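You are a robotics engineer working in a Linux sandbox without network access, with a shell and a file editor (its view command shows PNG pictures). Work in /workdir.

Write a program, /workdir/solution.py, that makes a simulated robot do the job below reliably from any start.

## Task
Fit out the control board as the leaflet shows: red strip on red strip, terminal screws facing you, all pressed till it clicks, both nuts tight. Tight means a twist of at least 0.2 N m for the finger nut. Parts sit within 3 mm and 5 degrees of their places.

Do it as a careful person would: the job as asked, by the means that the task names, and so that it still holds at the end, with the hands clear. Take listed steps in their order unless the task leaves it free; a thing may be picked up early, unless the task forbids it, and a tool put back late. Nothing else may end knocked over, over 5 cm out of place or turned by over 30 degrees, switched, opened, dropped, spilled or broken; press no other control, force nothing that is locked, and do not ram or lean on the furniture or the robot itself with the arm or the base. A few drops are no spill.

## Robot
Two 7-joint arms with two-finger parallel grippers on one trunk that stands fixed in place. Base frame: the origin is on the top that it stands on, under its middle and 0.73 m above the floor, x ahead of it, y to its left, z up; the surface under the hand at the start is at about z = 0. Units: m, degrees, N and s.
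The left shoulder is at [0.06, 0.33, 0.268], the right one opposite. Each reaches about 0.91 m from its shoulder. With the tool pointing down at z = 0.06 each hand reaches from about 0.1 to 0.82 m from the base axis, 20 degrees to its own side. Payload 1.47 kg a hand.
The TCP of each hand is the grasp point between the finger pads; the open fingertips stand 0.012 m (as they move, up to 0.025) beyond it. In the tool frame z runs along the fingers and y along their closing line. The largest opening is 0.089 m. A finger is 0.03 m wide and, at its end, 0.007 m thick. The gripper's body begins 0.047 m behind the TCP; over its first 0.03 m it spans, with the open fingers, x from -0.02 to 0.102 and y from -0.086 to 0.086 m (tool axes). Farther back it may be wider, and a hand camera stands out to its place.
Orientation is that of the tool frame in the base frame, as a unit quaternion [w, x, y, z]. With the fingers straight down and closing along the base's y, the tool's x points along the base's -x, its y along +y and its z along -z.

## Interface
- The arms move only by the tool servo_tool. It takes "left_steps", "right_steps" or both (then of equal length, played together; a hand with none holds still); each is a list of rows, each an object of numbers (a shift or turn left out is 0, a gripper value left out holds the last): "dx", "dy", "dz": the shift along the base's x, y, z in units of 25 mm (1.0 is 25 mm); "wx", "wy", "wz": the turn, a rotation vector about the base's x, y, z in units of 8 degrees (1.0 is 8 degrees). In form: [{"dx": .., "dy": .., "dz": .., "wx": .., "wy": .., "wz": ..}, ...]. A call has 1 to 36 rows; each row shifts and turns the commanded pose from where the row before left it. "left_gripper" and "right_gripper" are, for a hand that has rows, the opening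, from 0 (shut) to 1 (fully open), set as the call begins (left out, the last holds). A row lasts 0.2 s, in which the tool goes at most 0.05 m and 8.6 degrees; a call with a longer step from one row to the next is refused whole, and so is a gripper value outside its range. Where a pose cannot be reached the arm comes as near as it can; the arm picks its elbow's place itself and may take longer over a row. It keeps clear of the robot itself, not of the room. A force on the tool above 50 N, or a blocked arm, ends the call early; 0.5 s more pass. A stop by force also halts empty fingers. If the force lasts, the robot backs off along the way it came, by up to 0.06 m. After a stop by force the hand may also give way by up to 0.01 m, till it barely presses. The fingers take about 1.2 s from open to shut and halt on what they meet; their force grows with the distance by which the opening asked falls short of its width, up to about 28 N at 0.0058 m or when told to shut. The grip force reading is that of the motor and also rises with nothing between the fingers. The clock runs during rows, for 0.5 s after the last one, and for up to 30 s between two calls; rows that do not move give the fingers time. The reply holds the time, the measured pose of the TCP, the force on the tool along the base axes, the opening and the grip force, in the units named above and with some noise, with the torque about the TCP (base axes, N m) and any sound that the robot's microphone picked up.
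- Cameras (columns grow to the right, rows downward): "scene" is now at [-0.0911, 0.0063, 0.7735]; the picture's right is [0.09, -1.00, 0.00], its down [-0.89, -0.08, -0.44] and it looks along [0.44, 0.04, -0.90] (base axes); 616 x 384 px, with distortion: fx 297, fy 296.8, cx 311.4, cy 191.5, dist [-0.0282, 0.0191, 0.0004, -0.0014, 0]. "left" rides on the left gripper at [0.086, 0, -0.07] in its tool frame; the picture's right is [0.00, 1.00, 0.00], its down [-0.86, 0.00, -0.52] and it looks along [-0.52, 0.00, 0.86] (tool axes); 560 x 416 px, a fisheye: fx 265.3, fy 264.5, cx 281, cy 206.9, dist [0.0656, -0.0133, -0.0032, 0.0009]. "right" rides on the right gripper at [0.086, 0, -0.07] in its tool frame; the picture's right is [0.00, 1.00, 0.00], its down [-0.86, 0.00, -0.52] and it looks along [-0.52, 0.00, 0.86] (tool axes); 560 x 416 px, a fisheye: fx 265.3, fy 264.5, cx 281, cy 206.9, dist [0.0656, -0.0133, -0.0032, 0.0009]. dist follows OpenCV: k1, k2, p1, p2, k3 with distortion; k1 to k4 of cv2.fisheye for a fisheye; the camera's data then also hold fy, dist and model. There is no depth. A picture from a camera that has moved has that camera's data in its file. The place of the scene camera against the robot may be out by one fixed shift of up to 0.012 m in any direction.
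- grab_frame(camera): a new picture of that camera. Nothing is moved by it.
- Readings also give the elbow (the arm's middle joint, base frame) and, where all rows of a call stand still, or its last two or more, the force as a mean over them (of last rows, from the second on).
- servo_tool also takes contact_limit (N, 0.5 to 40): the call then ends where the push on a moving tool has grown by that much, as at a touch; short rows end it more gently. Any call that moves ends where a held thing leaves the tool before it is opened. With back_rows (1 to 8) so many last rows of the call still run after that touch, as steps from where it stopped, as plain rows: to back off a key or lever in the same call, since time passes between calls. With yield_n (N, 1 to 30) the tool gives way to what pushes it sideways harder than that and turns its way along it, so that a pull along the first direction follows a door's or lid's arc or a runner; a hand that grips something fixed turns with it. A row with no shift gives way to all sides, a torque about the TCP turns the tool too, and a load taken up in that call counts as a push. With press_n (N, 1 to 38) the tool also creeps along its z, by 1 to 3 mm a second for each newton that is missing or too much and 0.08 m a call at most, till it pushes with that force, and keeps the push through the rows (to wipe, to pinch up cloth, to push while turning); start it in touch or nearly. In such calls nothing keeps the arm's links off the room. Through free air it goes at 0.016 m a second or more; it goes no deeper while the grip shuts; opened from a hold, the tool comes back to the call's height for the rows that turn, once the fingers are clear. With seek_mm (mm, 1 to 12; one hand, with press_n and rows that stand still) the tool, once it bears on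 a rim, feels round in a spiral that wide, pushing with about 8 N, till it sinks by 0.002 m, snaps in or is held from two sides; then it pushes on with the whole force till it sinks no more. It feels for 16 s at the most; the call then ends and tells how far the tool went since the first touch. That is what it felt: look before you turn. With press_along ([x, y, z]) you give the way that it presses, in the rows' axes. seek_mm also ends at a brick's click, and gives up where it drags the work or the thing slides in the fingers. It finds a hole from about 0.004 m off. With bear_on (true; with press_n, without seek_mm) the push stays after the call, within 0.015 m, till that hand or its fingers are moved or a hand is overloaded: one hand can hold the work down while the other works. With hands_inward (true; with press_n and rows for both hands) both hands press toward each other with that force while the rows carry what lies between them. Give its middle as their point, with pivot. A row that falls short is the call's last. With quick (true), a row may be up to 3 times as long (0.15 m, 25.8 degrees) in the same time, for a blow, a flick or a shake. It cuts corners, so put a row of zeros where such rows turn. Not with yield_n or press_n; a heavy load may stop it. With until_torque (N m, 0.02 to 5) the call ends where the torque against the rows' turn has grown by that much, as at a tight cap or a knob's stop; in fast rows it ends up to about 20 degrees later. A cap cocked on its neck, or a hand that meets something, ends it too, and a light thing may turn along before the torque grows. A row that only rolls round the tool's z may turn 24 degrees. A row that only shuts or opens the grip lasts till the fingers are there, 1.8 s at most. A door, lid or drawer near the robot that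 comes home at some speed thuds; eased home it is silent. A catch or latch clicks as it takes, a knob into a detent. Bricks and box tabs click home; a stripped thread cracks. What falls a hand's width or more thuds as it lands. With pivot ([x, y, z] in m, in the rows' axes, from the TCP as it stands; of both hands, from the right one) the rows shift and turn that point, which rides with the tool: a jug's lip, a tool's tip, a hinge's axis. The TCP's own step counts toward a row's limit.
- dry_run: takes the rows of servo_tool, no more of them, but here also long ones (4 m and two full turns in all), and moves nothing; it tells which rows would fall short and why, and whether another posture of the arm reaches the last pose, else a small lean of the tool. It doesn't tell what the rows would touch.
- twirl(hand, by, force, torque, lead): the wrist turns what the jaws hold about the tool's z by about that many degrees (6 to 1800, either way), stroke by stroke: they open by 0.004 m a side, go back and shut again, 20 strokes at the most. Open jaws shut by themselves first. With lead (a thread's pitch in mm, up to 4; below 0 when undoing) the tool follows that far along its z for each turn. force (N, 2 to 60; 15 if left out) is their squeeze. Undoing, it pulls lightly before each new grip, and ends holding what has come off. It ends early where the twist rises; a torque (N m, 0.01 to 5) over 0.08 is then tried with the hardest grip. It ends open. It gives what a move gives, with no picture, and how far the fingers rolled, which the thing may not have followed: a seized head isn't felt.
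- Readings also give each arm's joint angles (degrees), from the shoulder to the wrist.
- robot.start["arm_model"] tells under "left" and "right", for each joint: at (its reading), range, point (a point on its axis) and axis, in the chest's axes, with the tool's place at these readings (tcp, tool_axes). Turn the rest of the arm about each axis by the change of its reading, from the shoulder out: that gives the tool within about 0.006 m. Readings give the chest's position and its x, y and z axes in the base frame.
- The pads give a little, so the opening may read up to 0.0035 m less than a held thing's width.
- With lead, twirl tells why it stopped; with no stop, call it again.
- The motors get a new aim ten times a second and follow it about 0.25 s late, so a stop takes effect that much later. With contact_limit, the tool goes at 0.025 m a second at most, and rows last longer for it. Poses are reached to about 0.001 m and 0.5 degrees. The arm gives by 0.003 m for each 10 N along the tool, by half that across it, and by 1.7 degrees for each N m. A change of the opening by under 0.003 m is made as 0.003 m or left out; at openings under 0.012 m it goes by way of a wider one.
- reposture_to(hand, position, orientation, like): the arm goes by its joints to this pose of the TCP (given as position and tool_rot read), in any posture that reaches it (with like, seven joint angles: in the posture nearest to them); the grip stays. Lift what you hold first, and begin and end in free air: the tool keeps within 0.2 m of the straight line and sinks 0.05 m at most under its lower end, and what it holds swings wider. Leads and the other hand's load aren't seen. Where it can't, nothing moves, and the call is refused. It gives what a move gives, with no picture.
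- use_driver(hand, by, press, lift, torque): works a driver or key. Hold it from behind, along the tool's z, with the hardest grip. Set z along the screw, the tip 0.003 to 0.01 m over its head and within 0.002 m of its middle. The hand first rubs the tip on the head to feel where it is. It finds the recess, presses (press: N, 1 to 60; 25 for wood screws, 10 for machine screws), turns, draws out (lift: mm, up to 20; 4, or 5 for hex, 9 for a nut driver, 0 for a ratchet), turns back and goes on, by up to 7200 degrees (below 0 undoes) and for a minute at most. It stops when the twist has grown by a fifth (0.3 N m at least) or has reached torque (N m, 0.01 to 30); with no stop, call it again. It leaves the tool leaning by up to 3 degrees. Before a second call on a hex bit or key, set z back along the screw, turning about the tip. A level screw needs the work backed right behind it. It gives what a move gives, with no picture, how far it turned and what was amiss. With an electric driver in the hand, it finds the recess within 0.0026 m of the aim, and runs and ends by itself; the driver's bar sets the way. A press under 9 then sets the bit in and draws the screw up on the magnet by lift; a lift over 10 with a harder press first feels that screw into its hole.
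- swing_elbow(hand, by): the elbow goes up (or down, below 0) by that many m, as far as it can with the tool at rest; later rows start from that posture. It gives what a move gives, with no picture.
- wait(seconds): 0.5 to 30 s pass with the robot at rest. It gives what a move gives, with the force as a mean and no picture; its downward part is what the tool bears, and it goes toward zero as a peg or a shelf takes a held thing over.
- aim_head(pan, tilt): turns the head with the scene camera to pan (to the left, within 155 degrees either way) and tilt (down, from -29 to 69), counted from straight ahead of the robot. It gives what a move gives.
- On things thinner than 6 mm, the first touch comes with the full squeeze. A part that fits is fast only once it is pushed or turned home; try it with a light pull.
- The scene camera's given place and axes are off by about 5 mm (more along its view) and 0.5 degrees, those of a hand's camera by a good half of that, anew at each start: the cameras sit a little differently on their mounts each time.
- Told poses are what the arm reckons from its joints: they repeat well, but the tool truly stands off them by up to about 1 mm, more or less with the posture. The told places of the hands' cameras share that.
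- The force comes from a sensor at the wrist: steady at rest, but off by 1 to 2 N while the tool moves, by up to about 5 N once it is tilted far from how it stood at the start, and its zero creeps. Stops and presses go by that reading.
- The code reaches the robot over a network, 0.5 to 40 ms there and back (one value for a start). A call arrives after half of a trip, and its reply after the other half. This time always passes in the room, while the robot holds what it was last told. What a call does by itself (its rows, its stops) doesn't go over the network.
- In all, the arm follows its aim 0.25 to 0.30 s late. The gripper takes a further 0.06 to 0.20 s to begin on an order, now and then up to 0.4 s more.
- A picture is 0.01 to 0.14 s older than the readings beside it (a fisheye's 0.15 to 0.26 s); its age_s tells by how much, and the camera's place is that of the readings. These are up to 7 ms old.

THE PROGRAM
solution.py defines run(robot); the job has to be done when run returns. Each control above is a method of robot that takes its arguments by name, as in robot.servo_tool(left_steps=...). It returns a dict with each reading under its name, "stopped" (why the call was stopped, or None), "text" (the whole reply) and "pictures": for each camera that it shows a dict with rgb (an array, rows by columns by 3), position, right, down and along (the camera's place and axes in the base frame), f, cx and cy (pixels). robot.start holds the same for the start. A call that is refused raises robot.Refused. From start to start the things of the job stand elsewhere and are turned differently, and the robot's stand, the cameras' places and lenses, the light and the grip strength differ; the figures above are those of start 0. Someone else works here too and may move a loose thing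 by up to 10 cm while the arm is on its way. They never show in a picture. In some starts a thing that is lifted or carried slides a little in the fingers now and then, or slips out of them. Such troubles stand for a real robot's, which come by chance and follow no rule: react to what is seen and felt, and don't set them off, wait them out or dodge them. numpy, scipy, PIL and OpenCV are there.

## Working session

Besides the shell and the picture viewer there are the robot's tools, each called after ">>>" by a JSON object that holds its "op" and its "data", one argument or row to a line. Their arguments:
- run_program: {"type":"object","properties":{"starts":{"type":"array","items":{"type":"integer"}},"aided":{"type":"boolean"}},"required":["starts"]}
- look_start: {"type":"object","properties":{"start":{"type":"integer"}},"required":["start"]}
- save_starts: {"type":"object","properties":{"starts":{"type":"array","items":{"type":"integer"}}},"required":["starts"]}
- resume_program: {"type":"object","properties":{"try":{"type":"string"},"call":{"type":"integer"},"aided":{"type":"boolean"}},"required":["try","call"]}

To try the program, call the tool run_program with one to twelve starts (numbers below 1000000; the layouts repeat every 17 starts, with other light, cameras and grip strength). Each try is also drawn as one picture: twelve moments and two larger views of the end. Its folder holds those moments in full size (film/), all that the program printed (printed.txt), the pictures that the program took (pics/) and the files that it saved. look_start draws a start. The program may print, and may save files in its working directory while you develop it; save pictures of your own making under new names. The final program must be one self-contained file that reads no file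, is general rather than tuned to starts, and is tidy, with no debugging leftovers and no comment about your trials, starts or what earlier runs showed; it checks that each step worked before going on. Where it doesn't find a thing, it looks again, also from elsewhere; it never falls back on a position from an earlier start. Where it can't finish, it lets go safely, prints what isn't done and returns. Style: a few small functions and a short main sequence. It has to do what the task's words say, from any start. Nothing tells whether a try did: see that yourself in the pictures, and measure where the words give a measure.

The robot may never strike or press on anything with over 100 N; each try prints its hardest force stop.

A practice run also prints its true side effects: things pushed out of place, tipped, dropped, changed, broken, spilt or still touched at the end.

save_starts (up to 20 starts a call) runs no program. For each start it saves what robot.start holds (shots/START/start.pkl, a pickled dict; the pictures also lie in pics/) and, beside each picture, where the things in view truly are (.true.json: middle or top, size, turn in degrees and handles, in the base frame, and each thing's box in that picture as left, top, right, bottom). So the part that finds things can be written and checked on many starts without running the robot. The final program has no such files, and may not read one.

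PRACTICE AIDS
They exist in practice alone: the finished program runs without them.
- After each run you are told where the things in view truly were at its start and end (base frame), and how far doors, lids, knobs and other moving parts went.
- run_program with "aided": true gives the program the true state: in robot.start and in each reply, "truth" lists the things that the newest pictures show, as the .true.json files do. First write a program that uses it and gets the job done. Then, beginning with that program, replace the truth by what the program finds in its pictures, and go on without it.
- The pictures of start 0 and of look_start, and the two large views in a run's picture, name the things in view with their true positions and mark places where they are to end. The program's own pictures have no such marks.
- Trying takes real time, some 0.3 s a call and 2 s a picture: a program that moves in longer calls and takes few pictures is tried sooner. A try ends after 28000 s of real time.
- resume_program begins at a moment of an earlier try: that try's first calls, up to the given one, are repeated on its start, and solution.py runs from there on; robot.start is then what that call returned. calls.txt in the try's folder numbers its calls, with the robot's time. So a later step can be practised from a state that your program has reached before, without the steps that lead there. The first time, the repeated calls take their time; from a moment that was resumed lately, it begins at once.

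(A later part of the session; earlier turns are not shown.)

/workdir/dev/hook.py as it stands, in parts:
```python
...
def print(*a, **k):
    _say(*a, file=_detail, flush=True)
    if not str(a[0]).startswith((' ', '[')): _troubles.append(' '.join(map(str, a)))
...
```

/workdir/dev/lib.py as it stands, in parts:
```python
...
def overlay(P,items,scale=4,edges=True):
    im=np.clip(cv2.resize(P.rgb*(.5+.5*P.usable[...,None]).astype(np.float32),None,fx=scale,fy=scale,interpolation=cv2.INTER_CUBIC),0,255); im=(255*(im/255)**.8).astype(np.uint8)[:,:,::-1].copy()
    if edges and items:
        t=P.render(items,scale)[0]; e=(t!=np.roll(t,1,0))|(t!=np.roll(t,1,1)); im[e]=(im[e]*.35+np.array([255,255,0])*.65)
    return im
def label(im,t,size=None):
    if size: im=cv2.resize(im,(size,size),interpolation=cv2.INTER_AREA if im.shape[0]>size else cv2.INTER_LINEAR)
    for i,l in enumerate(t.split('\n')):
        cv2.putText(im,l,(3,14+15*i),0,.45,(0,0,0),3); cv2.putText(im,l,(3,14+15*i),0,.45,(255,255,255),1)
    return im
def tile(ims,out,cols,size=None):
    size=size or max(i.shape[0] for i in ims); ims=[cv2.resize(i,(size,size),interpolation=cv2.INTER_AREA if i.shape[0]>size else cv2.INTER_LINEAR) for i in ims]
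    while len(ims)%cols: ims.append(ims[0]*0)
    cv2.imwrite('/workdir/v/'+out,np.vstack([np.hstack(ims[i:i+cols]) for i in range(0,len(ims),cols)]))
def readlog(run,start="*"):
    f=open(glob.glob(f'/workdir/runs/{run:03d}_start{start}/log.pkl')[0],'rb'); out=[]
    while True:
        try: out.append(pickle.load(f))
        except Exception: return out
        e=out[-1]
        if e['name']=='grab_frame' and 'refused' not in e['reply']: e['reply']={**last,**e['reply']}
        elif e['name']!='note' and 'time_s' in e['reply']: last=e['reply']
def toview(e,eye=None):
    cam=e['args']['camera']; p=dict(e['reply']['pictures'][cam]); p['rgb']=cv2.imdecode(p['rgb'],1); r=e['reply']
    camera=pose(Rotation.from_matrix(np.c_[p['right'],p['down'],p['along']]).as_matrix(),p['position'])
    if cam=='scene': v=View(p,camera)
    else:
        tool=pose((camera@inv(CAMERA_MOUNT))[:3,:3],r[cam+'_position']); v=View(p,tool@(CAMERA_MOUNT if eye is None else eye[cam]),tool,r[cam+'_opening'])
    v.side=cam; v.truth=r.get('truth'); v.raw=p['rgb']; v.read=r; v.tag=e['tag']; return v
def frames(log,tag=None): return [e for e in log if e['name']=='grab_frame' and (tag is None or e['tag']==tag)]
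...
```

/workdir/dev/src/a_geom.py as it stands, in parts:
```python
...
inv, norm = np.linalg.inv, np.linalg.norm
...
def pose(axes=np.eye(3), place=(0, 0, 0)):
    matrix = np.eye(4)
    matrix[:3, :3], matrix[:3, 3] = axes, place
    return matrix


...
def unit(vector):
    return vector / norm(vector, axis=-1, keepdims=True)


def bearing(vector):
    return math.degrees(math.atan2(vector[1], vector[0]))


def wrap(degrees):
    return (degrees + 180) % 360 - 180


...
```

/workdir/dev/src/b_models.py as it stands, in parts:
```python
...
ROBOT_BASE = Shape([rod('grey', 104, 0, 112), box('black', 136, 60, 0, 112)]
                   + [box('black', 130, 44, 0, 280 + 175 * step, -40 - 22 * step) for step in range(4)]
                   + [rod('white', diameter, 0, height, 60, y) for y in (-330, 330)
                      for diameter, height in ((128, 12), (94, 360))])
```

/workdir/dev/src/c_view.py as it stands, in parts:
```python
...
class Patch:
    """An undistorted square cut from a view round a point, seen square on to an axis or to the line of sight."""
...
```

>>> {"op": "run_program", "data": {
  "starts": [6,7,8,9,10,11,12,13,14],
  "aided": true
}}

```text
start 6: the program ran to its end; ended at 3062 s after 1608 calls; force stops 0; side effects: none; picture: runs/020_start6/film.png
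truly, at the start (base frame, m): bridge pillar middle [0.221, 0.128, 0.013], turned -62.0 degrees; bridge pillar middle [0.579, 0.238, 0.013], turned 53.0 degrees; fan bridge middle [0.275, 0.271, 0.007], turned 99.0 degrees; blue motor driver middle [0.291, -0.127, 0.007], turned -91.0 degrees; blue motor driver middle [0.164, -0.024, 0.007], turned -133.0 degrees; blue motor driver middle [0.315, -0.166, 0.007], turned 83.0 degrees; blue motor driver middle [0.219, -0.167, 0.007], turned 18.0 degrees; gold motor driver middle [0.477, -0.01, 0.007], turned -154.0 degrees; gold motor driver middle [0.254, -0.235, 0.007], turned 175.0 degrees; radio module middle [0.364, 0.277, 0.007], turned 34.0 degrees; ten amp fuse middle [0.245, 0.051, 0.002], turned 52.0 degrees; fifteen amp fuse middle [0.308, -0.279, 0.002], turned 167.0 degrees; twenty amp fuse middle [0.486, -0.217, 0.002], turned 25.0 degrees; terminal block middle [0.364, -0.357, 0.006], turned 90.0 degrees; terminal block middle [0.208, -0.094, 0.006], turned 174.0 degrees; terminal block middle [0.213, -0.035, 0.006], turned 99.0 degrees
truly, at the end (base frame, m): bridge pillar middle [0.374, -0.075, 0.027], turned -51.0 degrees; bridge pillar middle [0.374, 0.116, 0.027], turned -45.0 degrees; fan bridge middle [0.374, 0.019, 0.047], turned 90.0 degrees; radio module middle [0.334, -0.022, 0.019], turned -90.0 degrees; ten amp fuse middle [0.304, 0.092, 0.021], turned -90.0 degrees; fifteen amp fuse middle [0.304, 0.066, 0.021], turned -90.0 degrees; twenty amp fuse middle [0.304, 0.04, 0.021], turned 90.0 degrees; terminal block middle [0.3, -0.022, 0.021], turned -90.0 degrees; terminal block middle [0.3, -0.05, 0.021], turned -90.0 degrees; terminal block middle [0.3, 0.006, 0.021], turned -90.0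 degrees; finger nut middle [0.374, 0.116, 0.05], turned -116.0 degrees; finger nut middle [0.374, -0.076, 0.05], turned -39.0 degrees; sun gear middle [0.332, -0.524, 0.018], turned -90.0 degrees; planet gear middle [0.252, -0.524, 0.006], turned -90.0 degrees; motor lead plug middle [0.187, 0.627, 0.005], turned -90.0 degrees; gear drive base middle [0.325, -0.69, 0.02], turned -90.0 degrees
20 troubles; finger nut: reposture_to was refused: it found no way there; nothing moved calls 1608 real 4656 cpu 436 MB 417

start 7: the program ran to its end; ended at 2244 s after 1082 calls; force stops 1, the hardest at 50 N; side effects: none; picture: runs/020_start7/film.png
truly, at the start (base frame, m): bridge pillar middle [0.401, 0.255, 0.013], turned 89.0 degrees; bridge pillar middle [0.448, -0.037, 0.013], turned 97.0 degrees; fan bridge middle [0.183, 0.039, 0.007], turned 41.0 degrees; blue motor driver middle [0.187, -0.431, 0.007], turned -137.0 degrees; blue motor driver middle [0.251, -0.241, 0.007], turned -73.0 degrees; blue motor driver middle [0.327, -0.286, 0.007], turned 2.0 degrees; blue motor driver middle [0.166, -0.137, 0.007], turned -55.0 degrees; gold motor driver middle [0.284, -0.393, 0.007], turned -173.0 degrees; gold motor driver middle [0.262, -0.135, 0.007], turned 79.0 degrees; radio module middle [0.098, 0.176, 0.007], turned -54.0 degrees; ten amp fuse middle [0.44, -0.131, 0.002], turned 68.0 degrees; fifteen amp fuse middle [0.228, -0.129, 0.002], turned 76.0 degrees; twenty amp fuse middle [0.349, -0.487, 0.002], turned -85.0 degrees; terminal block middle [0.27, -0.316, 0.006], turned 49.0 degrees; terminal block middle [0.194, -0.19, 0.006], turned -39.0 degrees; terminal block middle [0.163, -0.261, 0.006], turned -125.0 degrees
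truly, at the end (base frame, m): bridge pillar middle [0.374, -0.176, 0.027], turned 52.0 degrees; fan bridge middle [0.374, -0.081, 0.047], turned 90.0 degrees; radio module middle [0.334, -0.122, 0.019], turned -90.0 degrees; ten amp fuse middle [0.304, -0.008, 0.021], turned -90.0 degrees; fifteen amp fuse middle [0.304, -0.034, 0.021], turned -90.0 degrees; twenty amp fuse middle [0.304, -0.06, 0.021], turned -90.0 degrees; terminal block middle [0.3, -0.122, 0.021], turned -90.0 degrees; terminal block middle [0.3, -0.094, 0.021], turned -90.0 degrees; terminal block middle [0.3, -0.15, 0.021], turned -90.0 degrees; finger nut middle [0.374, -0.176, 0.05], turned -104.0 degrees; finger nut middle [0.374, 0.016, 0.05], turned -25.0 degrees; sun gear middle [0.332, -0.624, 0.018], turned -90.0 degrees; planet gear middle [0.252, -0.542, 0.006], turned -83.0 degrees; planet gear middle [0.252, -0.624, 0.006], turned -90.0 degrees; planet gear middle [0.334, -0.542, 0.006], turned -76.0 degrees; motor lead plug middle [0.187, 0.527, 0.005], turned -90.0 degrees
8 troubles; 20 A fuse: the fingers met something on their way to the 20 A fuse calls 1082 real 3313 cpu 325 MB 400

start 8: the program ran to its end; ended at 1835 s after 880 calls; force stops 0; side effects: none; picture: runs/020_start8/film.png
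truly, at the start (base frame, m): bridge pillar middle [0.427, 0.198, 0.013], turned 12.0 degrees; bridge pillar middle [0.239, 0.133, 0.013], turned 31.0 degrees; fan bridge middle [0.292, 0.225, 0.007], turned 1.0 degrees; blue motor driver middle [0.291, -0.271, 0.007], turned 139.0 degrees; blue motor driver middle [0.544, -0.284, 0.007], turned -80.0 degrees; blue motor driver middle [0.275, -0.156, 0.007], turned -65.0 degrees; blue motor driver middle [0.128, -0.114, 0.007], turned -33.0 degrees; gold motor driver middle [0.212, 0.063, 0.007], turned -47.0 degrees; gold motor driver middle [0.348, -0.36, 0.007], turned -27.0 degrees; radio module middle [0.385, 0.397, 0.007], turned 117.0 degrees; ten amp fuse middle [0.428, 0.076, 0.002], turned -100.0 degrees; fifteen amp fuse middle [0.198, -0.143, 0.002], turned -23.0 degrees; twenty amp fuse middle [0.273, -0.32, 0.002], turned 76.0 degrees; terminal block middle [0.386, -0.273, 0.006], turned 112.0 degrees; terminal block middle [0.223, -0.289, 0.006], turned -173.0 degrees; terminal block middle [0.486, -0.262, 0.006], turned -60.0 degrees
truly, at the end (base frame, m): bridge pillar middle [0.373, -0.076, 0.027], turned -58.0 degrees; fan bridge middle [0.374, 0.019, 0.047], turned 90.0 degrees; radio module middle [0.334, -0.022, 0.019], turned -90.0 degrees; ten amp fuse middle [0.304, 0.092, 0.021], turned 90.0 degrees; fifteen amp fuse middle [0.304, 0.066, 0.021], turned 90.0 degrees; twenty amp fuse middle [0.304, 0.04, 0.021], turned 90.0 degrees; terminal block middle [0.3, 0.006, 0.021], turned -90.0 degrees; terminal block middle [0.3, -0.05, 0.021], turned -90.0 degrees; terminal block middle [0.3, -0.022, 0.021], turned -90.0 degrees; finger nut middle [0.374, -0.076, 0.05], turned -105.0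 degrees; finger nut middle [0.374, 0.116, 0.05], turned -153.0 degrees; sun gear middle [0.332, -0.524, 0.018], turned -90.0 degrees; planet gear middle [0.252, -0.524, 0.006], turned -90.0 degrees; gear drive base middle [0.325, -0.69, 0.02], turned -90.0 degrees; planet gear middle [0.252, -0.442, 0.006], turned -83.0 degrees; planet gear middle [0.334, -0.442, 0.006], turned -76.0 degrees
2 troubles; 10 A fuse: the 10 A fuse is no longer where it was seen calls 880 real 2981 cpu 271 MB 396

start 9: the program ran to its end; ended at 3780 s after 2081 calls; force stops 1, the hardest at 50 N; side effects: none; picture: runs/020_start9/film.png
truly, at the start (base frame, m): bridge pillar middle [0.228, 0.007, 0.013], turned 13.0 degrees; bridge pillar middle [0.268, 0.241, 0.013], turned -92.0 degrees; fan bridge middle [0.093, 0.162, 0.007], turned -109.0 degrees; blue motor driver middle [0.505, -0.318, 0.007], turned 74.0 degrees; blue motor driver middle [0.45, -0.06, 0.007], turned 73.0 degrees; blue motor driver middle [0.093, -0.152, 0.007], turned -169.0 degrees; blue motor driver middle [0.222, 0.066, 0.007], turned 68.0 degrees; gold motor driver middle [0.147, -0.021, 0.007], turned -104.0 degrees; gold motor driver middle [0.233, -0.3, 0.007], turned -169.0 degrees; radio module middle [0.466, 0.069, 0.007], turned -120.0 degrees; ten amp fuse middle [0.202, -0.094, 0.002], turned -177.0 degrees; fifteen amp fuse middle [0.232, -0.038, 0.002], turned 15.0 degrees; twenty amp fuse middle [0.42, 0.097, 0.002], turned -162.0 degrees; terminal block middle [0.288, -0.192, 0.006], turned 165.0 degrees; terminal block middle [0.39, -0.325, 0.006], turned 115.0 degrees; terminal block middle [0.392, -0.116, 0.01], turned 99.0 degrees
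truly, at the end (base frame, m): bridge pillar middle [0.228, 0.007, 0.013], turned 13.0 degrees; bridge pillar middle [0.268, 0.241, 0.013], turned -92.0 degrees; fan bridge middle [0.093, 0.162, 0.007], turned -109.0 degrees; blue motor driver middle [0.374, 0.062, 0.024], turned -90.0 degrees; blue motor driver middle [0.374, 0.09, 0.024], turned -90.0 degrees; blue motor driver middle [0.008, -0.17, 0.007], turned -170.0 degrees; blue motor driver middle [0.374, 0.034, 0.024], turned -90.0 degrees; gold motor driver middle [0.147, -0.021, 0.007], turned -104.0 degrees; gold motor driver middle [0.233, -0.3, 0.007], turned -169.0 degrees; radio module middle [0.462, 0.071, 0.007], turned -117.0 degrees; ten amp fuse middle [0.202, -0.094, 0.002], turned -177.0 degrees; fifteen amp fuse middle [0.232, -0.038, 0.002], turned 15.0 degrees; twenty amp fuse middle [0.42, 0.097, 0.002], turned -162.0 degrees; terminal block middle [0.288, -0.192, 0.006], turned 165.0 degrees; terminal block middle [0.39, -0.325, 0.006], turned 115.0 degrees; terminal block middle [0.392, -0.116, 0.01], turned 99.0 degrees
15 troubles; Stopped: 14 attempts at the blue driver have failed. Not fitted: blue driver, gold driver, gold driver, radio module, 10 A fuse, 15 A fuse, 20 A fuse, calls 2081 real 5520 cpu 839 MB 401

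start 10: the program ran to its end; ended at 1580 s after 1254 calls; force stops 0; side effects: cb fuse2 is still touched; picture: runs/020_start10/film.png
truly, at the start (base frame, m): bridge pillar middle [0.336, 0.166, 0.013], turned -124.0 degrees; bridge pillar middle [0.182, 0.079, 0.013], turned 169.0 degrees; fan bridge middle [0.099, 0.183, 0.007], turned 176.0 degrees; blue motor driver middle [0.422, 0.001, 0.007], turned -178.0 degrees; blue motor driver middle [0.197, -0.132, 0.007], turned -137.0 degrees; blue motor driver middle [0.403, -0.257, 0.007], turned 19.0 degrees; blue motor driver middle [0.171, -0.321, 0.007], turned -166.0 degrees; gold motor driver middle [0.203, -0.202, 0.007], turned -34.0 degrees; gold motor driver middle [0.166, 0.038, 0.007], turned -1.0 degrees; radio module middle [0.235, 0.195, 0.007], turned 78.0 degrees; ten amp fuse middle [0.375, 0.05, 0.002], turned 143.0 degrees; fifteen amp fuse middle [0.166, -0.233, 0.002], turned 12.0 degrees; twenty amp fuse middle [0.103, -0.244, 0.002], turned -82.0 degrees; terminal block middle [0.423, 0.078, 0.006], turned 171.0 degrees; terminal block middle [0.244, -0.197, 0.006], turned 175.0 degrees; terminal block middle [0.407, -0.064, 0.006], turned 40.0 degrees
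truly, at the end (base frame, m): bridge pillar middle [0.336, 0.166, 0.013], turned -124.0 degrees; bridge pillar middle [0.182, 0.079, 0.013], turned 169.0 degrees; fan bridge middle [0.099, 0.183, 0.007], turned 176.0 degrees; blue motor driver middle [0.324, 0.09, 0.024], turned -90.0 degrees; blue motor driver middle [0.324, 0.034, 0.024], turned -90.0 degrees; blue motor driver middle [0.324, 0.062, 0.024], turned -90.0 degrees; blue motor driver middle [0.324, 0.006, 0.024], turned -90.0 degrees; gold motor driver middle [0.324, -0.05, 0.024], turned -90.0 degrees; gold motor driver middle [0.324, -0.022, 0.024], turned -90.0 degrees; radio module middle [0.284, -0.022, 0.019], turned -90.0 degrees; ten amp fuse middle [0.254, 0.092, 0.021], turned 90.0 degrees; fifteen amp fuse middle [0.254, 0.066, 0.021], turned 90.0 degrees; twenty amp fuse middle [0.281, -0.593, 0.307], turned 129.0 degrees; terminal block middle [0.423, 0.078, 0.006], turned 171.0 degrees; terminal block middle [0.244, -0.197, 0.006], turned 175.0 degrees; terminal block middle [0.407, -0.064, 0.006], turned 40.0 degrees
17 troubles; Stopped: 14 attempts at the 20 A fuse have failed. Not fitted: 20 A fuse, terminal block, terminal block, terminal block, pillar, pillar, fan bridge,  calls 1254 real 2341 cpu 246 MB 343

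start 11: the program ran to its end; ended at 2018 s after 1008 calls; force stops 0; side effects: none; picture: runs/020_start11/film.png
truly, at the start (base frame, m): bridge pillar middle [0.454, 0.048, 0.013], turned -68.0 degrees; bridge pillar middle [0.18, 0.068, 0.013], turned 84.0 degrees; fan bridge middle [0.367, 0.216, 0.007], turned 22.0 degrees; blue motor driver middle [0.216, -0.071, 0.007], turned 177.0 degrees; blue motor driver middle [0.207, 0.141, 0.007], turned -74.0 degrees; blue motor driver middle [0.157, -0.046, 0.007], turned -38.0 degrees; blue motor driver middle [0.225, -0.01, 0.007], turned -11.0 degrees; gold motor driver middle [0.125, 0.112, 0.007], turned 134.0 degrees; gold motor driver middle [0.276, -0.263, 0.007], turned 142.0 degrees; radio module middle [0.242, 0.32, 0.007], turned 61.0 degrees; ten amp fuse middle [0.48, -0.295, 0.002], turned -150.0 degrees; fifteen amp fuse middle [0.144, -0.112, 0.002], turned -9.0 degrees; twenty amp fuse middle [0.235, -0.187, 0.002], turned -4.0 degrees; terminal block middle [0.089, -0.056, 0.006], turned -33.0 degrees; terminal block middle [0.455, -0.21, 0.006], turned 162.0 degrees; terminal block middle [0.469, -0.073, 0.006], turned -57.0 degrees
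truly, at the end (base frame, m): bridge pillar middle [0.374, -0.076, 0.027], turned -148.0 degrees; fan bridge middle [0.373, 0.019, 0.047], turned 90.0 degrees; radio module middle [0.334, -0.022, 0.019], turned -89.0 degrees; ten amp fuse middle [0.304, 0.092, 0.021], turned -90.0 degrees; fifteen amp fuse middle [0.304, 0.066, 0.021], turned 91.0 degrees; twenty amp fuse middle [0.304, 0.04, 0.021], turned 91.0 degrees; terminal block middle [0.3, -0.05, 0.021], turned -89.0 degrees; terminal block middle [0.3, -0.022, 0.021], turned -89.0 degrees; terminal block middle [0.3, 0.006, 0.021], turned -89.0 degrees; finger nut middle [0.374, -0.076, 0.05], turned -140.0 degrees; finger nut middle [0.374, 0.116, 0.05], turned -33.0 degrees; sun gear middle [0.332, -0.524, 0.018], turned -90.0 degrees; planet gear middle [0.252, -0.524, 0.006], turned -90.0 degrees; gear drive base middle [0.325, -0.69, 0.02], turned -90.0 degrees; planet gear middle [0.252, -0.442, 0.006], turned -83.0 degrees; planet gear middle [0.334, -0.442, 0.006], turned -76.0 degrees
3 troubles; terminal block: the left hand was stopped: stopped (left hand): the held thing left the tool; the commanded pose is now the measured one calls 1008 real 3142 cpu 258 MB 400

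start 12: the program ran to its end; ended at 2372 s after 1138 calls; force stops 1, the hardest at 50 N; side effects: none; picture: runs/020_start12/film.png
truly, at the start (base frame, m): bridge pillar middle [0.308, 0.176, 0.013], turned -45.0 degrees; bridge pillar middle [0.11, 0.151, 0.013], turned -116.0 degrees; fan bridge middle [0.301, 0.069, 0.007], turned 159.0 degrees; blue motor driver middle [0.056, -0.428, 0.007], turned -43.0 degrees; blue motor driver middle [0.408, -0.094, 0.007], turned -93.0 degrees; blue motor driver middle [0.093, -0.205, 0.007], turned 44.0 degrees; blue motor driver middle [0.451, -0.386, 0.007], turned 89.0 degrees; gold motor driver middle [0.12, -0.403, 0.007], turned 147.0 degrees; gold motor driver middle [0.233, -0.377, 0.007], turned 50.0 degrees; radio module middle [0.164, -0.04, 0.007], turned 97.0 degrees; ten amp fuse middle [0.196, -0.188, 0.002], turned 164.0 degrees; fifteen amp fuse middle [0.375, -0.488, 0.002], turned -34.0 degrees; twenty amp fuse middle [0.118, -0.052, 0.002], turned 55.0 degrees; terminal block middle [0.163, -0.167, 0.006], turned -13.0 degrees; terminal block middle [0.416, -0.273, 0.006], turned 68.0 degrees; terminal block middle [0.171, -0.33, 0.006], turned -162.0 degrees
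truly, at the end (base frame, m): bridge pillar middle [0.324, -0.226, 0.027], turned 13.0 degrees; fan bridge middle [0.324, -0.13, 0.047], turned -90.0 degrees; blue motor driver middle [0.324, -0.116, 0.024], turned -90.0 degrees; blue motor driver middle [0.324, -0.144, 0.024], turned -90.0 degrees; gold motor driver middle [0.324, -0.2, 0.024], turned -90.0 degrees; gold motor driver middle [0.324, -0.172, 0.024], turned -90.0 degrees; radio module middle [0.284, -0.172, 0.019], turned -89.0 degrees; ten amp fuse middle [0.254, -0.058, 0.021], turned -90.0 degrees; fifteen amp fuse middle [0.254, -0.084, 0.021], turned 90.0 degrees; twenty amp fuse middle [0.254, -0.11, 0.021], turned 90.0 degrees; terminal block middle [0.25, -0.172, 0.021], turned -90.0 degrees; terminal block middle [0.25, -0.144, 0.021], turned -90.0 degrees; terminal block middle [0.25, -0.2, 0.021], turned -90.0 degrees; finger nut middle [0.324, -0.226, 0.05], turned -104.0 degrees; finger nut middle [0.324, -0.034, 0.05], turned 19.0 degrees; planet gear middle [0.284, -0.592, 0.006], turned -76.0 degrees
truly, parts that move: light switch rocker turns from -7 (shut) to 7 (open) degrees: 7 at the start, 7 to 7 on the way, 7 at the end
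6 troubles; pillar: the right hand fell short: out of reach calls 1138 real 3887 cpu 359 MB 402

start 13: the program ran to its end; ended at 2243 s after 1131 calls; force stops 0; side effects: none; picture: runs/020_start13/film.png
truly, at the start (base frame, m): bridge pillar middle [0.276, -0.034, 0.013], turned -113.0 degrees; bridge pillar middle [0.368, 0.166, 0.013], turned 89.0 degrees; fan bridge middle [0.161, 0.105, 0.007], turned -68.0 degrees; blue motor driver middle [0.225, -0.182, 0.007], turned 17.0 degrees; blue motor driver middle [0.461, -0.249, 0.007], turned -123.0 degrees; blue motor driver middle [0.164, -0.193, 0.007], turned -153.0 degrees; blue motor driver middle [0.542, -0.438, 0.007], turned -144.0 degrees; gold motor driver middle [0.25, -0.349, 0.007], turned -146.0 degrees; gold motor driver middle [0.227, -0.3, 0.007], turned 175.0 degrees; radio module middle [0.276, 0.004, 0.007], turned 85.0 degrees; ten amp fuse middle [0.166, -0.326, 0.002], turned -31.0 degrees; fifteen amp fuse middle [0.277, -0.405, 0.002], turned 52.0 degrees; twenty amp fuse middle [0.455, -0.146, 0.002], turned 136.0 degrees; terminal block middle [0.417, -0.041, 0.006], turned -55.0 degrees; terminal block middle [0.397, -0.326, 0.01], turned -36.0 degrees; terminal block middle [0.498, -0.398, 0.006], turned -77.0 degrees
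truly, at the end (base frame, m): bridge pillar middle [0.374, -0.276, 0.027], turned -43.0 degrees; fan bridge middle [0.373, -0.179, 0.047], turned -90.0 degrees; radio module middle [0.334, -0.222, 0.019], turned -90.0 degrees; ten amp fuse middle [0.304, -0.108, 0.021], turned -90.0 degrees; fifteen amp fuse middle [0.304, -0.134, 0.021], turned -90.0 degrees; twenty amp fuse middle [0.304, -0.16, 0.021], turned -90.0 degrees; terminal block middle [0.3, -0.222, 0.021], turned -90.0 degrees; terminal block middle [0.3, -0.194, 0.021], turned -90.0 degrees; terminal block middle [0.3, -0.25, 0.021], turned 90.0 degrees; finger nut middle [0.374, -0.276, 0.05], turned -99.0 degrees; finger nut middle [0.374, -0.084, 0.05], turned -22.0 degrees; planet gear middle [0.252, -0.642, 0.006], turned -83.0 degrees; planet gear middle [0.334, -0.642, 0.006], turned -76.0 degrees; sun gear middle [0.332, -0.724, 0.018], turned -90.0 degrees; planet gear middle [0.252, -0.724, 0.006], turned -90.0 degrees; ring gear middle [0.466, -0.675, 0.006], turned -90.0 degrees
9 troubles; terminal block: the terminal block does not go into its place calls 1131 real 3448 cpu 315 MB 401

start 14: the program ran to its end; ended at 2307 s after 1154 calls; force stops 0; side effects: none; picture: runs/020_start14/film.png
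truly, at the start (base frame, m): bridge pillar middle [0.19, -0.017, 0.013], turned 176.0 degrees; bridge pillar middle [0.457, 0.042, 0.013], turned -63.0 degrees; fan bridge middle [0.342, 0.209, 0.007], turned -2.0 degrees; blue motor driver middle [0.177, -0.222, 0.007], turned -119.0 degrees; blue motor driver middle [0.262, -0.359, 0.007], turned 49.0 degrees; blue motor driver middle [0.463, -0.099, 0.007], turned -124.0 degrees; blue motor driver middle [0.533, -0.229, 0.007], turned -74.0 degrees; gold motor driver middle [0.101, -0.235, 0.007], turned -120.0 degrees; gold motor driver middle [0.201, -0.322, 0.007], turned -50.0 degrees; radio module middle [0.461, 0.09, 0.007], turned 20.0 degrees; ten amp fuse middle [0.24, -0.091, 0.002], turned -79.0 degrees; fifteen amp fuse middle [0.219, -0.23, 0.002], turned 122.0 degrees; twenty amp fuse middle [0.444, -0.141, 0.004], turned -34.0 degrees; terminal block middle [0.226, -0.039, 0.006], turned -55.0 degrees; terminal block middle [0.465, -0.204, 0.006], turned -96.0 degrees; terminal block middle [0.457, 0.002, 0.006], turned 106.0 degrees
truly, at the end (base frame, m): bridge pillar middle [0.374, -0.076, 0.027], turned -146.0 degrees; fan bridge middle [0.373, 0.019, 0.047], turned 90.0 degrees; radio module middle [0.334, -0.022, 0.019], turned -90.0 degrees; ten amp fuse middle [0.304, 0.092, 0.021], turned 90.0 degrees; fifteen amp fuse middle [0.304, 0.066, 0.021], turned -90.0 degrees; twenty amp fuse middle [0.304, 0.04, 0.021], turned 90.0 degrees; terminal block middle [0.3, 0.006, 0.021], turned -90.0 degrees; terminal block middle [0.3, -0.05, 0.021], turned 90.0 degrees; terminal block middle [0.3, -0.022, 0.021], turned -90.0 degrees; finger nut middle [0.374, -0.076, 0.05], turned -110.0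 degrees; finger nut middle [0.374, 0.116, 0.05], turned -100.0 degrees; sun gear middle [0.332, -0.524, 0.018], turned -90.0 degrees; planet gear middle [0.252, -0.524, 0.006], turned -90.0 degrees; gear drive base middle [0.325, -0.69, 0.02], turned -90.0 degrees; planet gear middle [0.252, -0.442, 0.006], turned -83.0 degrees; planet gear middle [0.334, -0.442, 0.006], turned -76.0 degrees
3 troubles; terminal block: the terminal block does not go into its place calls 1154 real 3606 cpu 315 MB 395
```

```bash
sort -n /tmp/mem.txt | tail -1; cd /workdir/runs; cat > ../dev/tr.sh <<'EOF'
#!/bin/bash
# troubles of a run
for d in /workdir/runs/$1_start*; do echo "== ${d##*start}"; awk '/^\[/{l=$1; next} /^ /{n=$2; next} {print l" "n" "$0}' $d/detail.txt | sed 's/the //g; s/; commanded pose.*//; s/stopped[^:]*: //g' | cut -c1-120 | uniq -c -f2; done
EOF
chmod +x ../dev/tr.sh; ../dev/tr.sh 020
```

```text
3175
== 10
      1 [s6] 424 radio module: radio module does not click home
      1 [s8] 514 15 A fuse: reposture_to was refused: it found no way there; nothing moved
      1 [s9] 622 20 A fuse: reposture_to was refused: it found no way there; nothing moved
      1 [s9] 662 20 A fuse: right hand fell short: out of reach
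     12 [s9] 662 20 A fuse: there is no room to put 20 A fuse down
      1 [s9] 662 Stopped: 14 attempts at 20 A fuse have failed. Not fitted: 20 A fuse, terminal block, terminal block, terminal 
== 11
      1 [s3] 265 blue driver: blue driver does not go into its place
      1 [s10] 652 terminal block: terminal block does not click home
      1 [s12] 788 terminal block: left hand was held thing left tool
== 12
      1 [s3] 310 blue driver: blue driver does not click home
      1 [s3] 353 blue driver: left hand fell short: force on tool passed its limit at 50 N (readings are from after stop)
      1 [s8] 583 15 A fuse: right hand was held thing left tool
      1 [s9] 665 20 A fuse: 20 A fuse has left right hand
      1 [s11] 819 terminal block: right hand finds no clear way
      1 [s14] 979 pillar: right hand fell short: out of reach
== 13
      1 [s7] 376 10 A fuse: fingers met something on their way to 10 A fuse
      1 [s7] 389 10 A fuse: right hand fell short: held thing left tool
      1 [s7] 389 10 A fuse: right hand fell short: out of reach
      2 [s7] 389 10 A fuse: reposture_to was refused: it found no way there; nothing moved
      1 [s7] 459 10 A fuse: right hand fell short: out of reach
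      1 [s7] 459 10 A fuse: right hand fell short: arm was blocked (arm near robot's body)
      1 [s12] 869 terminal block: too little of terminal block stands out of fingers
      1 [s12] 908 terminal block: terminal block does not go into its place
== 14
      1 [s1] 180 blue driver: right hand was held thing left tool
      1 [s8] 619 15 A fuse: reposture_to was refused: it found no way there; nothing moved
      1 [s12] 888 terminal block: terminal block does not go into its place
== 6
      1 [s2] 165 blue driver: right hand finds no clear way
      1 [s2] 210 blue driver: something is in way of blue driver
      1 [s2] 260 blue driver: blue driver does not click home
      1 [s7] 557 10 A fuse: left hand was held thing left tool
      1 [s8] 660 15 A fuse: reposture_to was refused: it found no way there; nothing moved
      1 [s8] 733 15 A fuse: right fingers shut to 0.0 mm, not to 19.0 mm
      1 [s8] 756 15 A fuse: too little of 15 A fuse stands out of fingers
      1 [s10] 923 terminal block: right hand was held thing left tool
      1 [s10] 994 terminal block: too little of terminal block stands out of fingers
      9 [s17] 1245 finger nut: reposture_to was refused: it found no way there; nothing moved
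      1 [s17] 1506 finger nut: right hand fell short: out of reach
      1 [s17] 1506 finger nut: reposture_to was refused: it found no way there; nothing moved
== 7
      2 [s2] 151 blue driver: reposture_to was refused: it found no way there; nothing moved
      1 [s4] 360 gold driver: right fingers shut to 0.0 mm, not to 20.2 mm
      1 [s6] 453 radio module: left hand fell short: force on tool passed its limit at 50 N (readings are from after stop)
      3 [s6] 453 radio module: reposture_to was refused: it found no way there; nothing moved
      1 [s9] 724 20 A fuse: fingers met something on their way to 20 A fuse
== 8
      1 [s7] 371 10 A fuse: right fingers shut to 0.0 mm, not to 18.9 mm
      1 [s7] 420 10 A fuse: 10 A fuse is no longer where it was seen
== 9
      1 [s3] 193 blue driver: blue driver is no longer where it was seen
      4 [s3] 193 blue driver: no loose blue driver is to be found
      1 [s3] 947 blue driver: left fingers shut to 0.0 mm, not to 20.2 mm
      1 [s3] 947 blue driver: no loose blue driver is to be found
      1 [s3] 947 blue driver: blue driver is no longer where it was seen
      6 [s3] 947 blue driver: no loose blue driver is to be found
      1 [s3] 947 Stopped: 14 attempts at blue driver have failed. Not fitted: blue driver, gold driver, gold driver, radio modul
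```

```bash
cd /workdir/dev; export OMP_NUM_THREADS=1 OPENBLAS_NUM_THREADS=1; cat > stops.py <<'EOF'
from lib import *
for a in sys.argv[1:]:
    run,st=map(int,a.split(':')); log=[e for e in readlog(run,st) if e['name']!='note']
    for i,e in enumerate(log):
        s=e['reply'].get('stopped') or ''
        if 'passed its limit' in s or 'blocked' in s:
            for x in log[i-3:i+1]:
                r=x['reply']; A=x['args']; sd=A.get('hand') or A.get('camera') or ('left' if 'left_steps' in A else 'right')
                stk=[q for q in x['stack'] if q not in('call','servo','move','picture','g')]
                if 'refused' in r: print(st,x['n'],'REF',sd,np.round(A['position'],3),np.round(A['like'])); continue
                rows=A.get(sd+'_steps',[]); d=[round(sum(q.get(k,0) for q in rows)*25) for k in('dx','dy','dz')]
                print(st,x['n'],'<'.join(stk[:4]),sd,d,(np.array(r[sd+'_position'])*1000).round(),np.round(r[sd+'_joint angles']),np.round(r[sd+'_ft_force']),round(r[sd+'_opening']*1000))
            print('   ',s[:200],[l[:200] for l in r['text'].splitlines() if 'back' in l or 'heard' in l][:2])
EOF
python3 stops.py 20:7 20:9 20:12 20:13 | cut -c1-420
```

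```text
7 454 glide<take<take<fetch left [0, 0, -12] [ 36. 572.  57.] [-83.  -8.  -6. 156. -11.  53. -13.] [ 1. -1.  0.] 37
7 455 feel_to<take<take<fetch left [0, 0, -28] [ 36. 571.  30.] [-83.  -2.  -7. 157. -12.  46. -12.] [ 0. -0.  0.] 37
7 456 set_opening<squeeze<take<take left [0, 0, 0] [ 35. 572.  30.] [-83.  -2.  -7. 157. -12.  46. -12.] [-3.  0.  0.] 19
7 457 glide<take<take<fetch left [0, 0, 45] [ 35. 572.  30.] [-83.  -3.  -7. 158. -12.  46. -12.] [0. 0. 0.] 19
    stopped in row 3 (left hand): the force on the tool passed its limit at 50 N (the readings are from after the stop); the commanded pose is now the measured one []
9 1764 look<close_view<find<aim right [0, 0, 0] [444.  41. 102.] [ 44.  21.   0. 112.  -0.  48. -16.] [ 0. -1.  0.] 89
9 1765 glide<travel<close_view<find right [0, 0, 250] [444.  41. 352.] [ 42.  12.   2.  82.  -0.  86. -16.] [ 0. -1.  0.] 89
9 1766 swing_to<travel<close_view<find right [0, 0, 0] [ 664. -440.  351.] [ -1.  29.  -3.  60. -19.  90. -93.] [-3. -2.  0.] 88
9 1767 glide<travel<close_view<find right [0, 0, -144] [ 664. -437.  333.] [ -1.  27.  -3.  66. -19.  85. -92.] [-1. -0.  0.] 89
    stopped in row 3 (right hand): the force on the tool passed its limit at 50 N (the readings are from after the stop); the commanded pose is now the measured one []
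12 354 glide<take<take<fetch left [0, -1, -12] [ 324. -144.   72.] [ 60.  25.   0. 110.  -0.  44. -29.] [0. 0. 0.] 32
12 355 feel_to<take<take<fetch left [0, 0, -28] [ 324. -144.   44.] [ 60.  28.   1. 111.  -0.  41. -29.] [0. 0. 0.] 32
12 356 set_opening<squeeze<take<take left [0, 0, 0] [ 324. -144.   44.] [ 60.  28.   1. 111.  -0.  41. -29.] [ 2. -0.  1.] 20
12 357 glide<take<take<fetch left [0, 0, 45] [ 324. -142.   50.] [ 60.  27.   1. 112.  -1.  41. -28.] [1. 0. 0.] 14
    stopped in row 3 (left hand): the force on the tool passed its limit at 50 N (the readings are from after the stop); the commanded pose is now the measured one []
13 378 glide<take<take<fetch right [-1, 1, -1] [ 170. -328.   59.] [ -7. -27.  -0. 173.   5.  64.   5.] [ 4. -2.  2.] 33
13 379 feel_to<take<take<fetch right [-1, 1, -29] [ 170. -327.   56.] [ -7. -26.  -0. 174.   5.  63.   5.] [ 4. -1.  2.] 33
13 380 set_opening<retreating<__exit__<take right [0, 0, 0] [ 170. -327.   56.] [ -7. -26.  -0. 173.   5.  63.   5.] [ 1.  1. -0.] 37
13 381 retreating<__exit__<take<take right [-2, 0, 14] [ 170. -327.   56.] [ -7. -26.  -0. 173.   5.  63.   5.] [ 1.  1. -0.] 37
    stopped in row 2 (right hand): the arm was blocked (hand on the robot's body); the commanded pose is now the measured one []
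13 528 look<close_view<find<aim right [0, 0, 0] [ 200. -381.   75.] [ -30.  -39.   -3.  176.    8.   61. -157.] [-0.  0. -0.] 89
13 529 glide<travel<aim<fetch right [1, 0, 319] [ 200. -381.  394.] [ -30.  -46.   -3.  125.    8.  118. -149.] [-0.  0. -0.] 89
13 530 swing_to<travel<aim<fetch right [0, 0, 0] [ 170. -332.  394.] [ -44.  -43.   -3.  130.   21.  133. -124.] [-0.  0. -0.] 89
13 531 glide<travel<aim<fetch right [0, 0, -320] [ 170. -332.  333.] [ -44.  -45.   -3.  141.   19.  124. -127.] [-0.  0. -0.] 34
    stopped in row 4 (right hand): the arm was blocked (arm near the robot's body); the commanded pose is now the measured one []
```

```bash
cd /workdir/dev; export OMP_NUM_THREADS=1 OPENBLAS_NUM_THREADS=1; cat > /tmp/p.py <<'EOF'
exec(open('/workdir/dev/lib.py').read())
C=[]
for st in (6,9,10,13,7):
    log=readlog(20,st); eyes=[e for e in log if e['name']=='note' and e['what']=='prepared'][0]['data']['eyes']
    for e in frames(log):
        sd=e['args']['camera']
        if sd=='scene': continue
        p=e['reply']['pictures'][sd]
        for y in (-.33,.33):
            t=np.array([.06,y,.1]); d=t-p['position']; 
            if unit(d)@p['along']>.8 and norm(d)<.5: C.append((unit(d)@p['along'],st,e['n'],y,e,eyes,bearing(-d),norm(d)))
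    del log
C.sort(key=lambda c:-c[0]); ims=[]; used=[]
for c in C:
    if any(u[0]==c[3] and abs(wrap(u[1]-c[6]))<14 for u in used): continue
    used.append((c[3],c[6])); v=toview(c[4],c[5])
    P=Patch(v,(0.07,c[3],0.11),0.17,pitch=0.001,past_fingers=False); ims.append(label(overlay(P,[(ROBOT_BASE,pose())],2),f'{c[1]}:{c[2]} y{c[3]} b{c[6]:.0f} {v.side}'))
    if len(ims)==8: break
tile(ims,'post.png',4,380)
EOF
python3 /tmp/p.py
```

```text
(no output)
```

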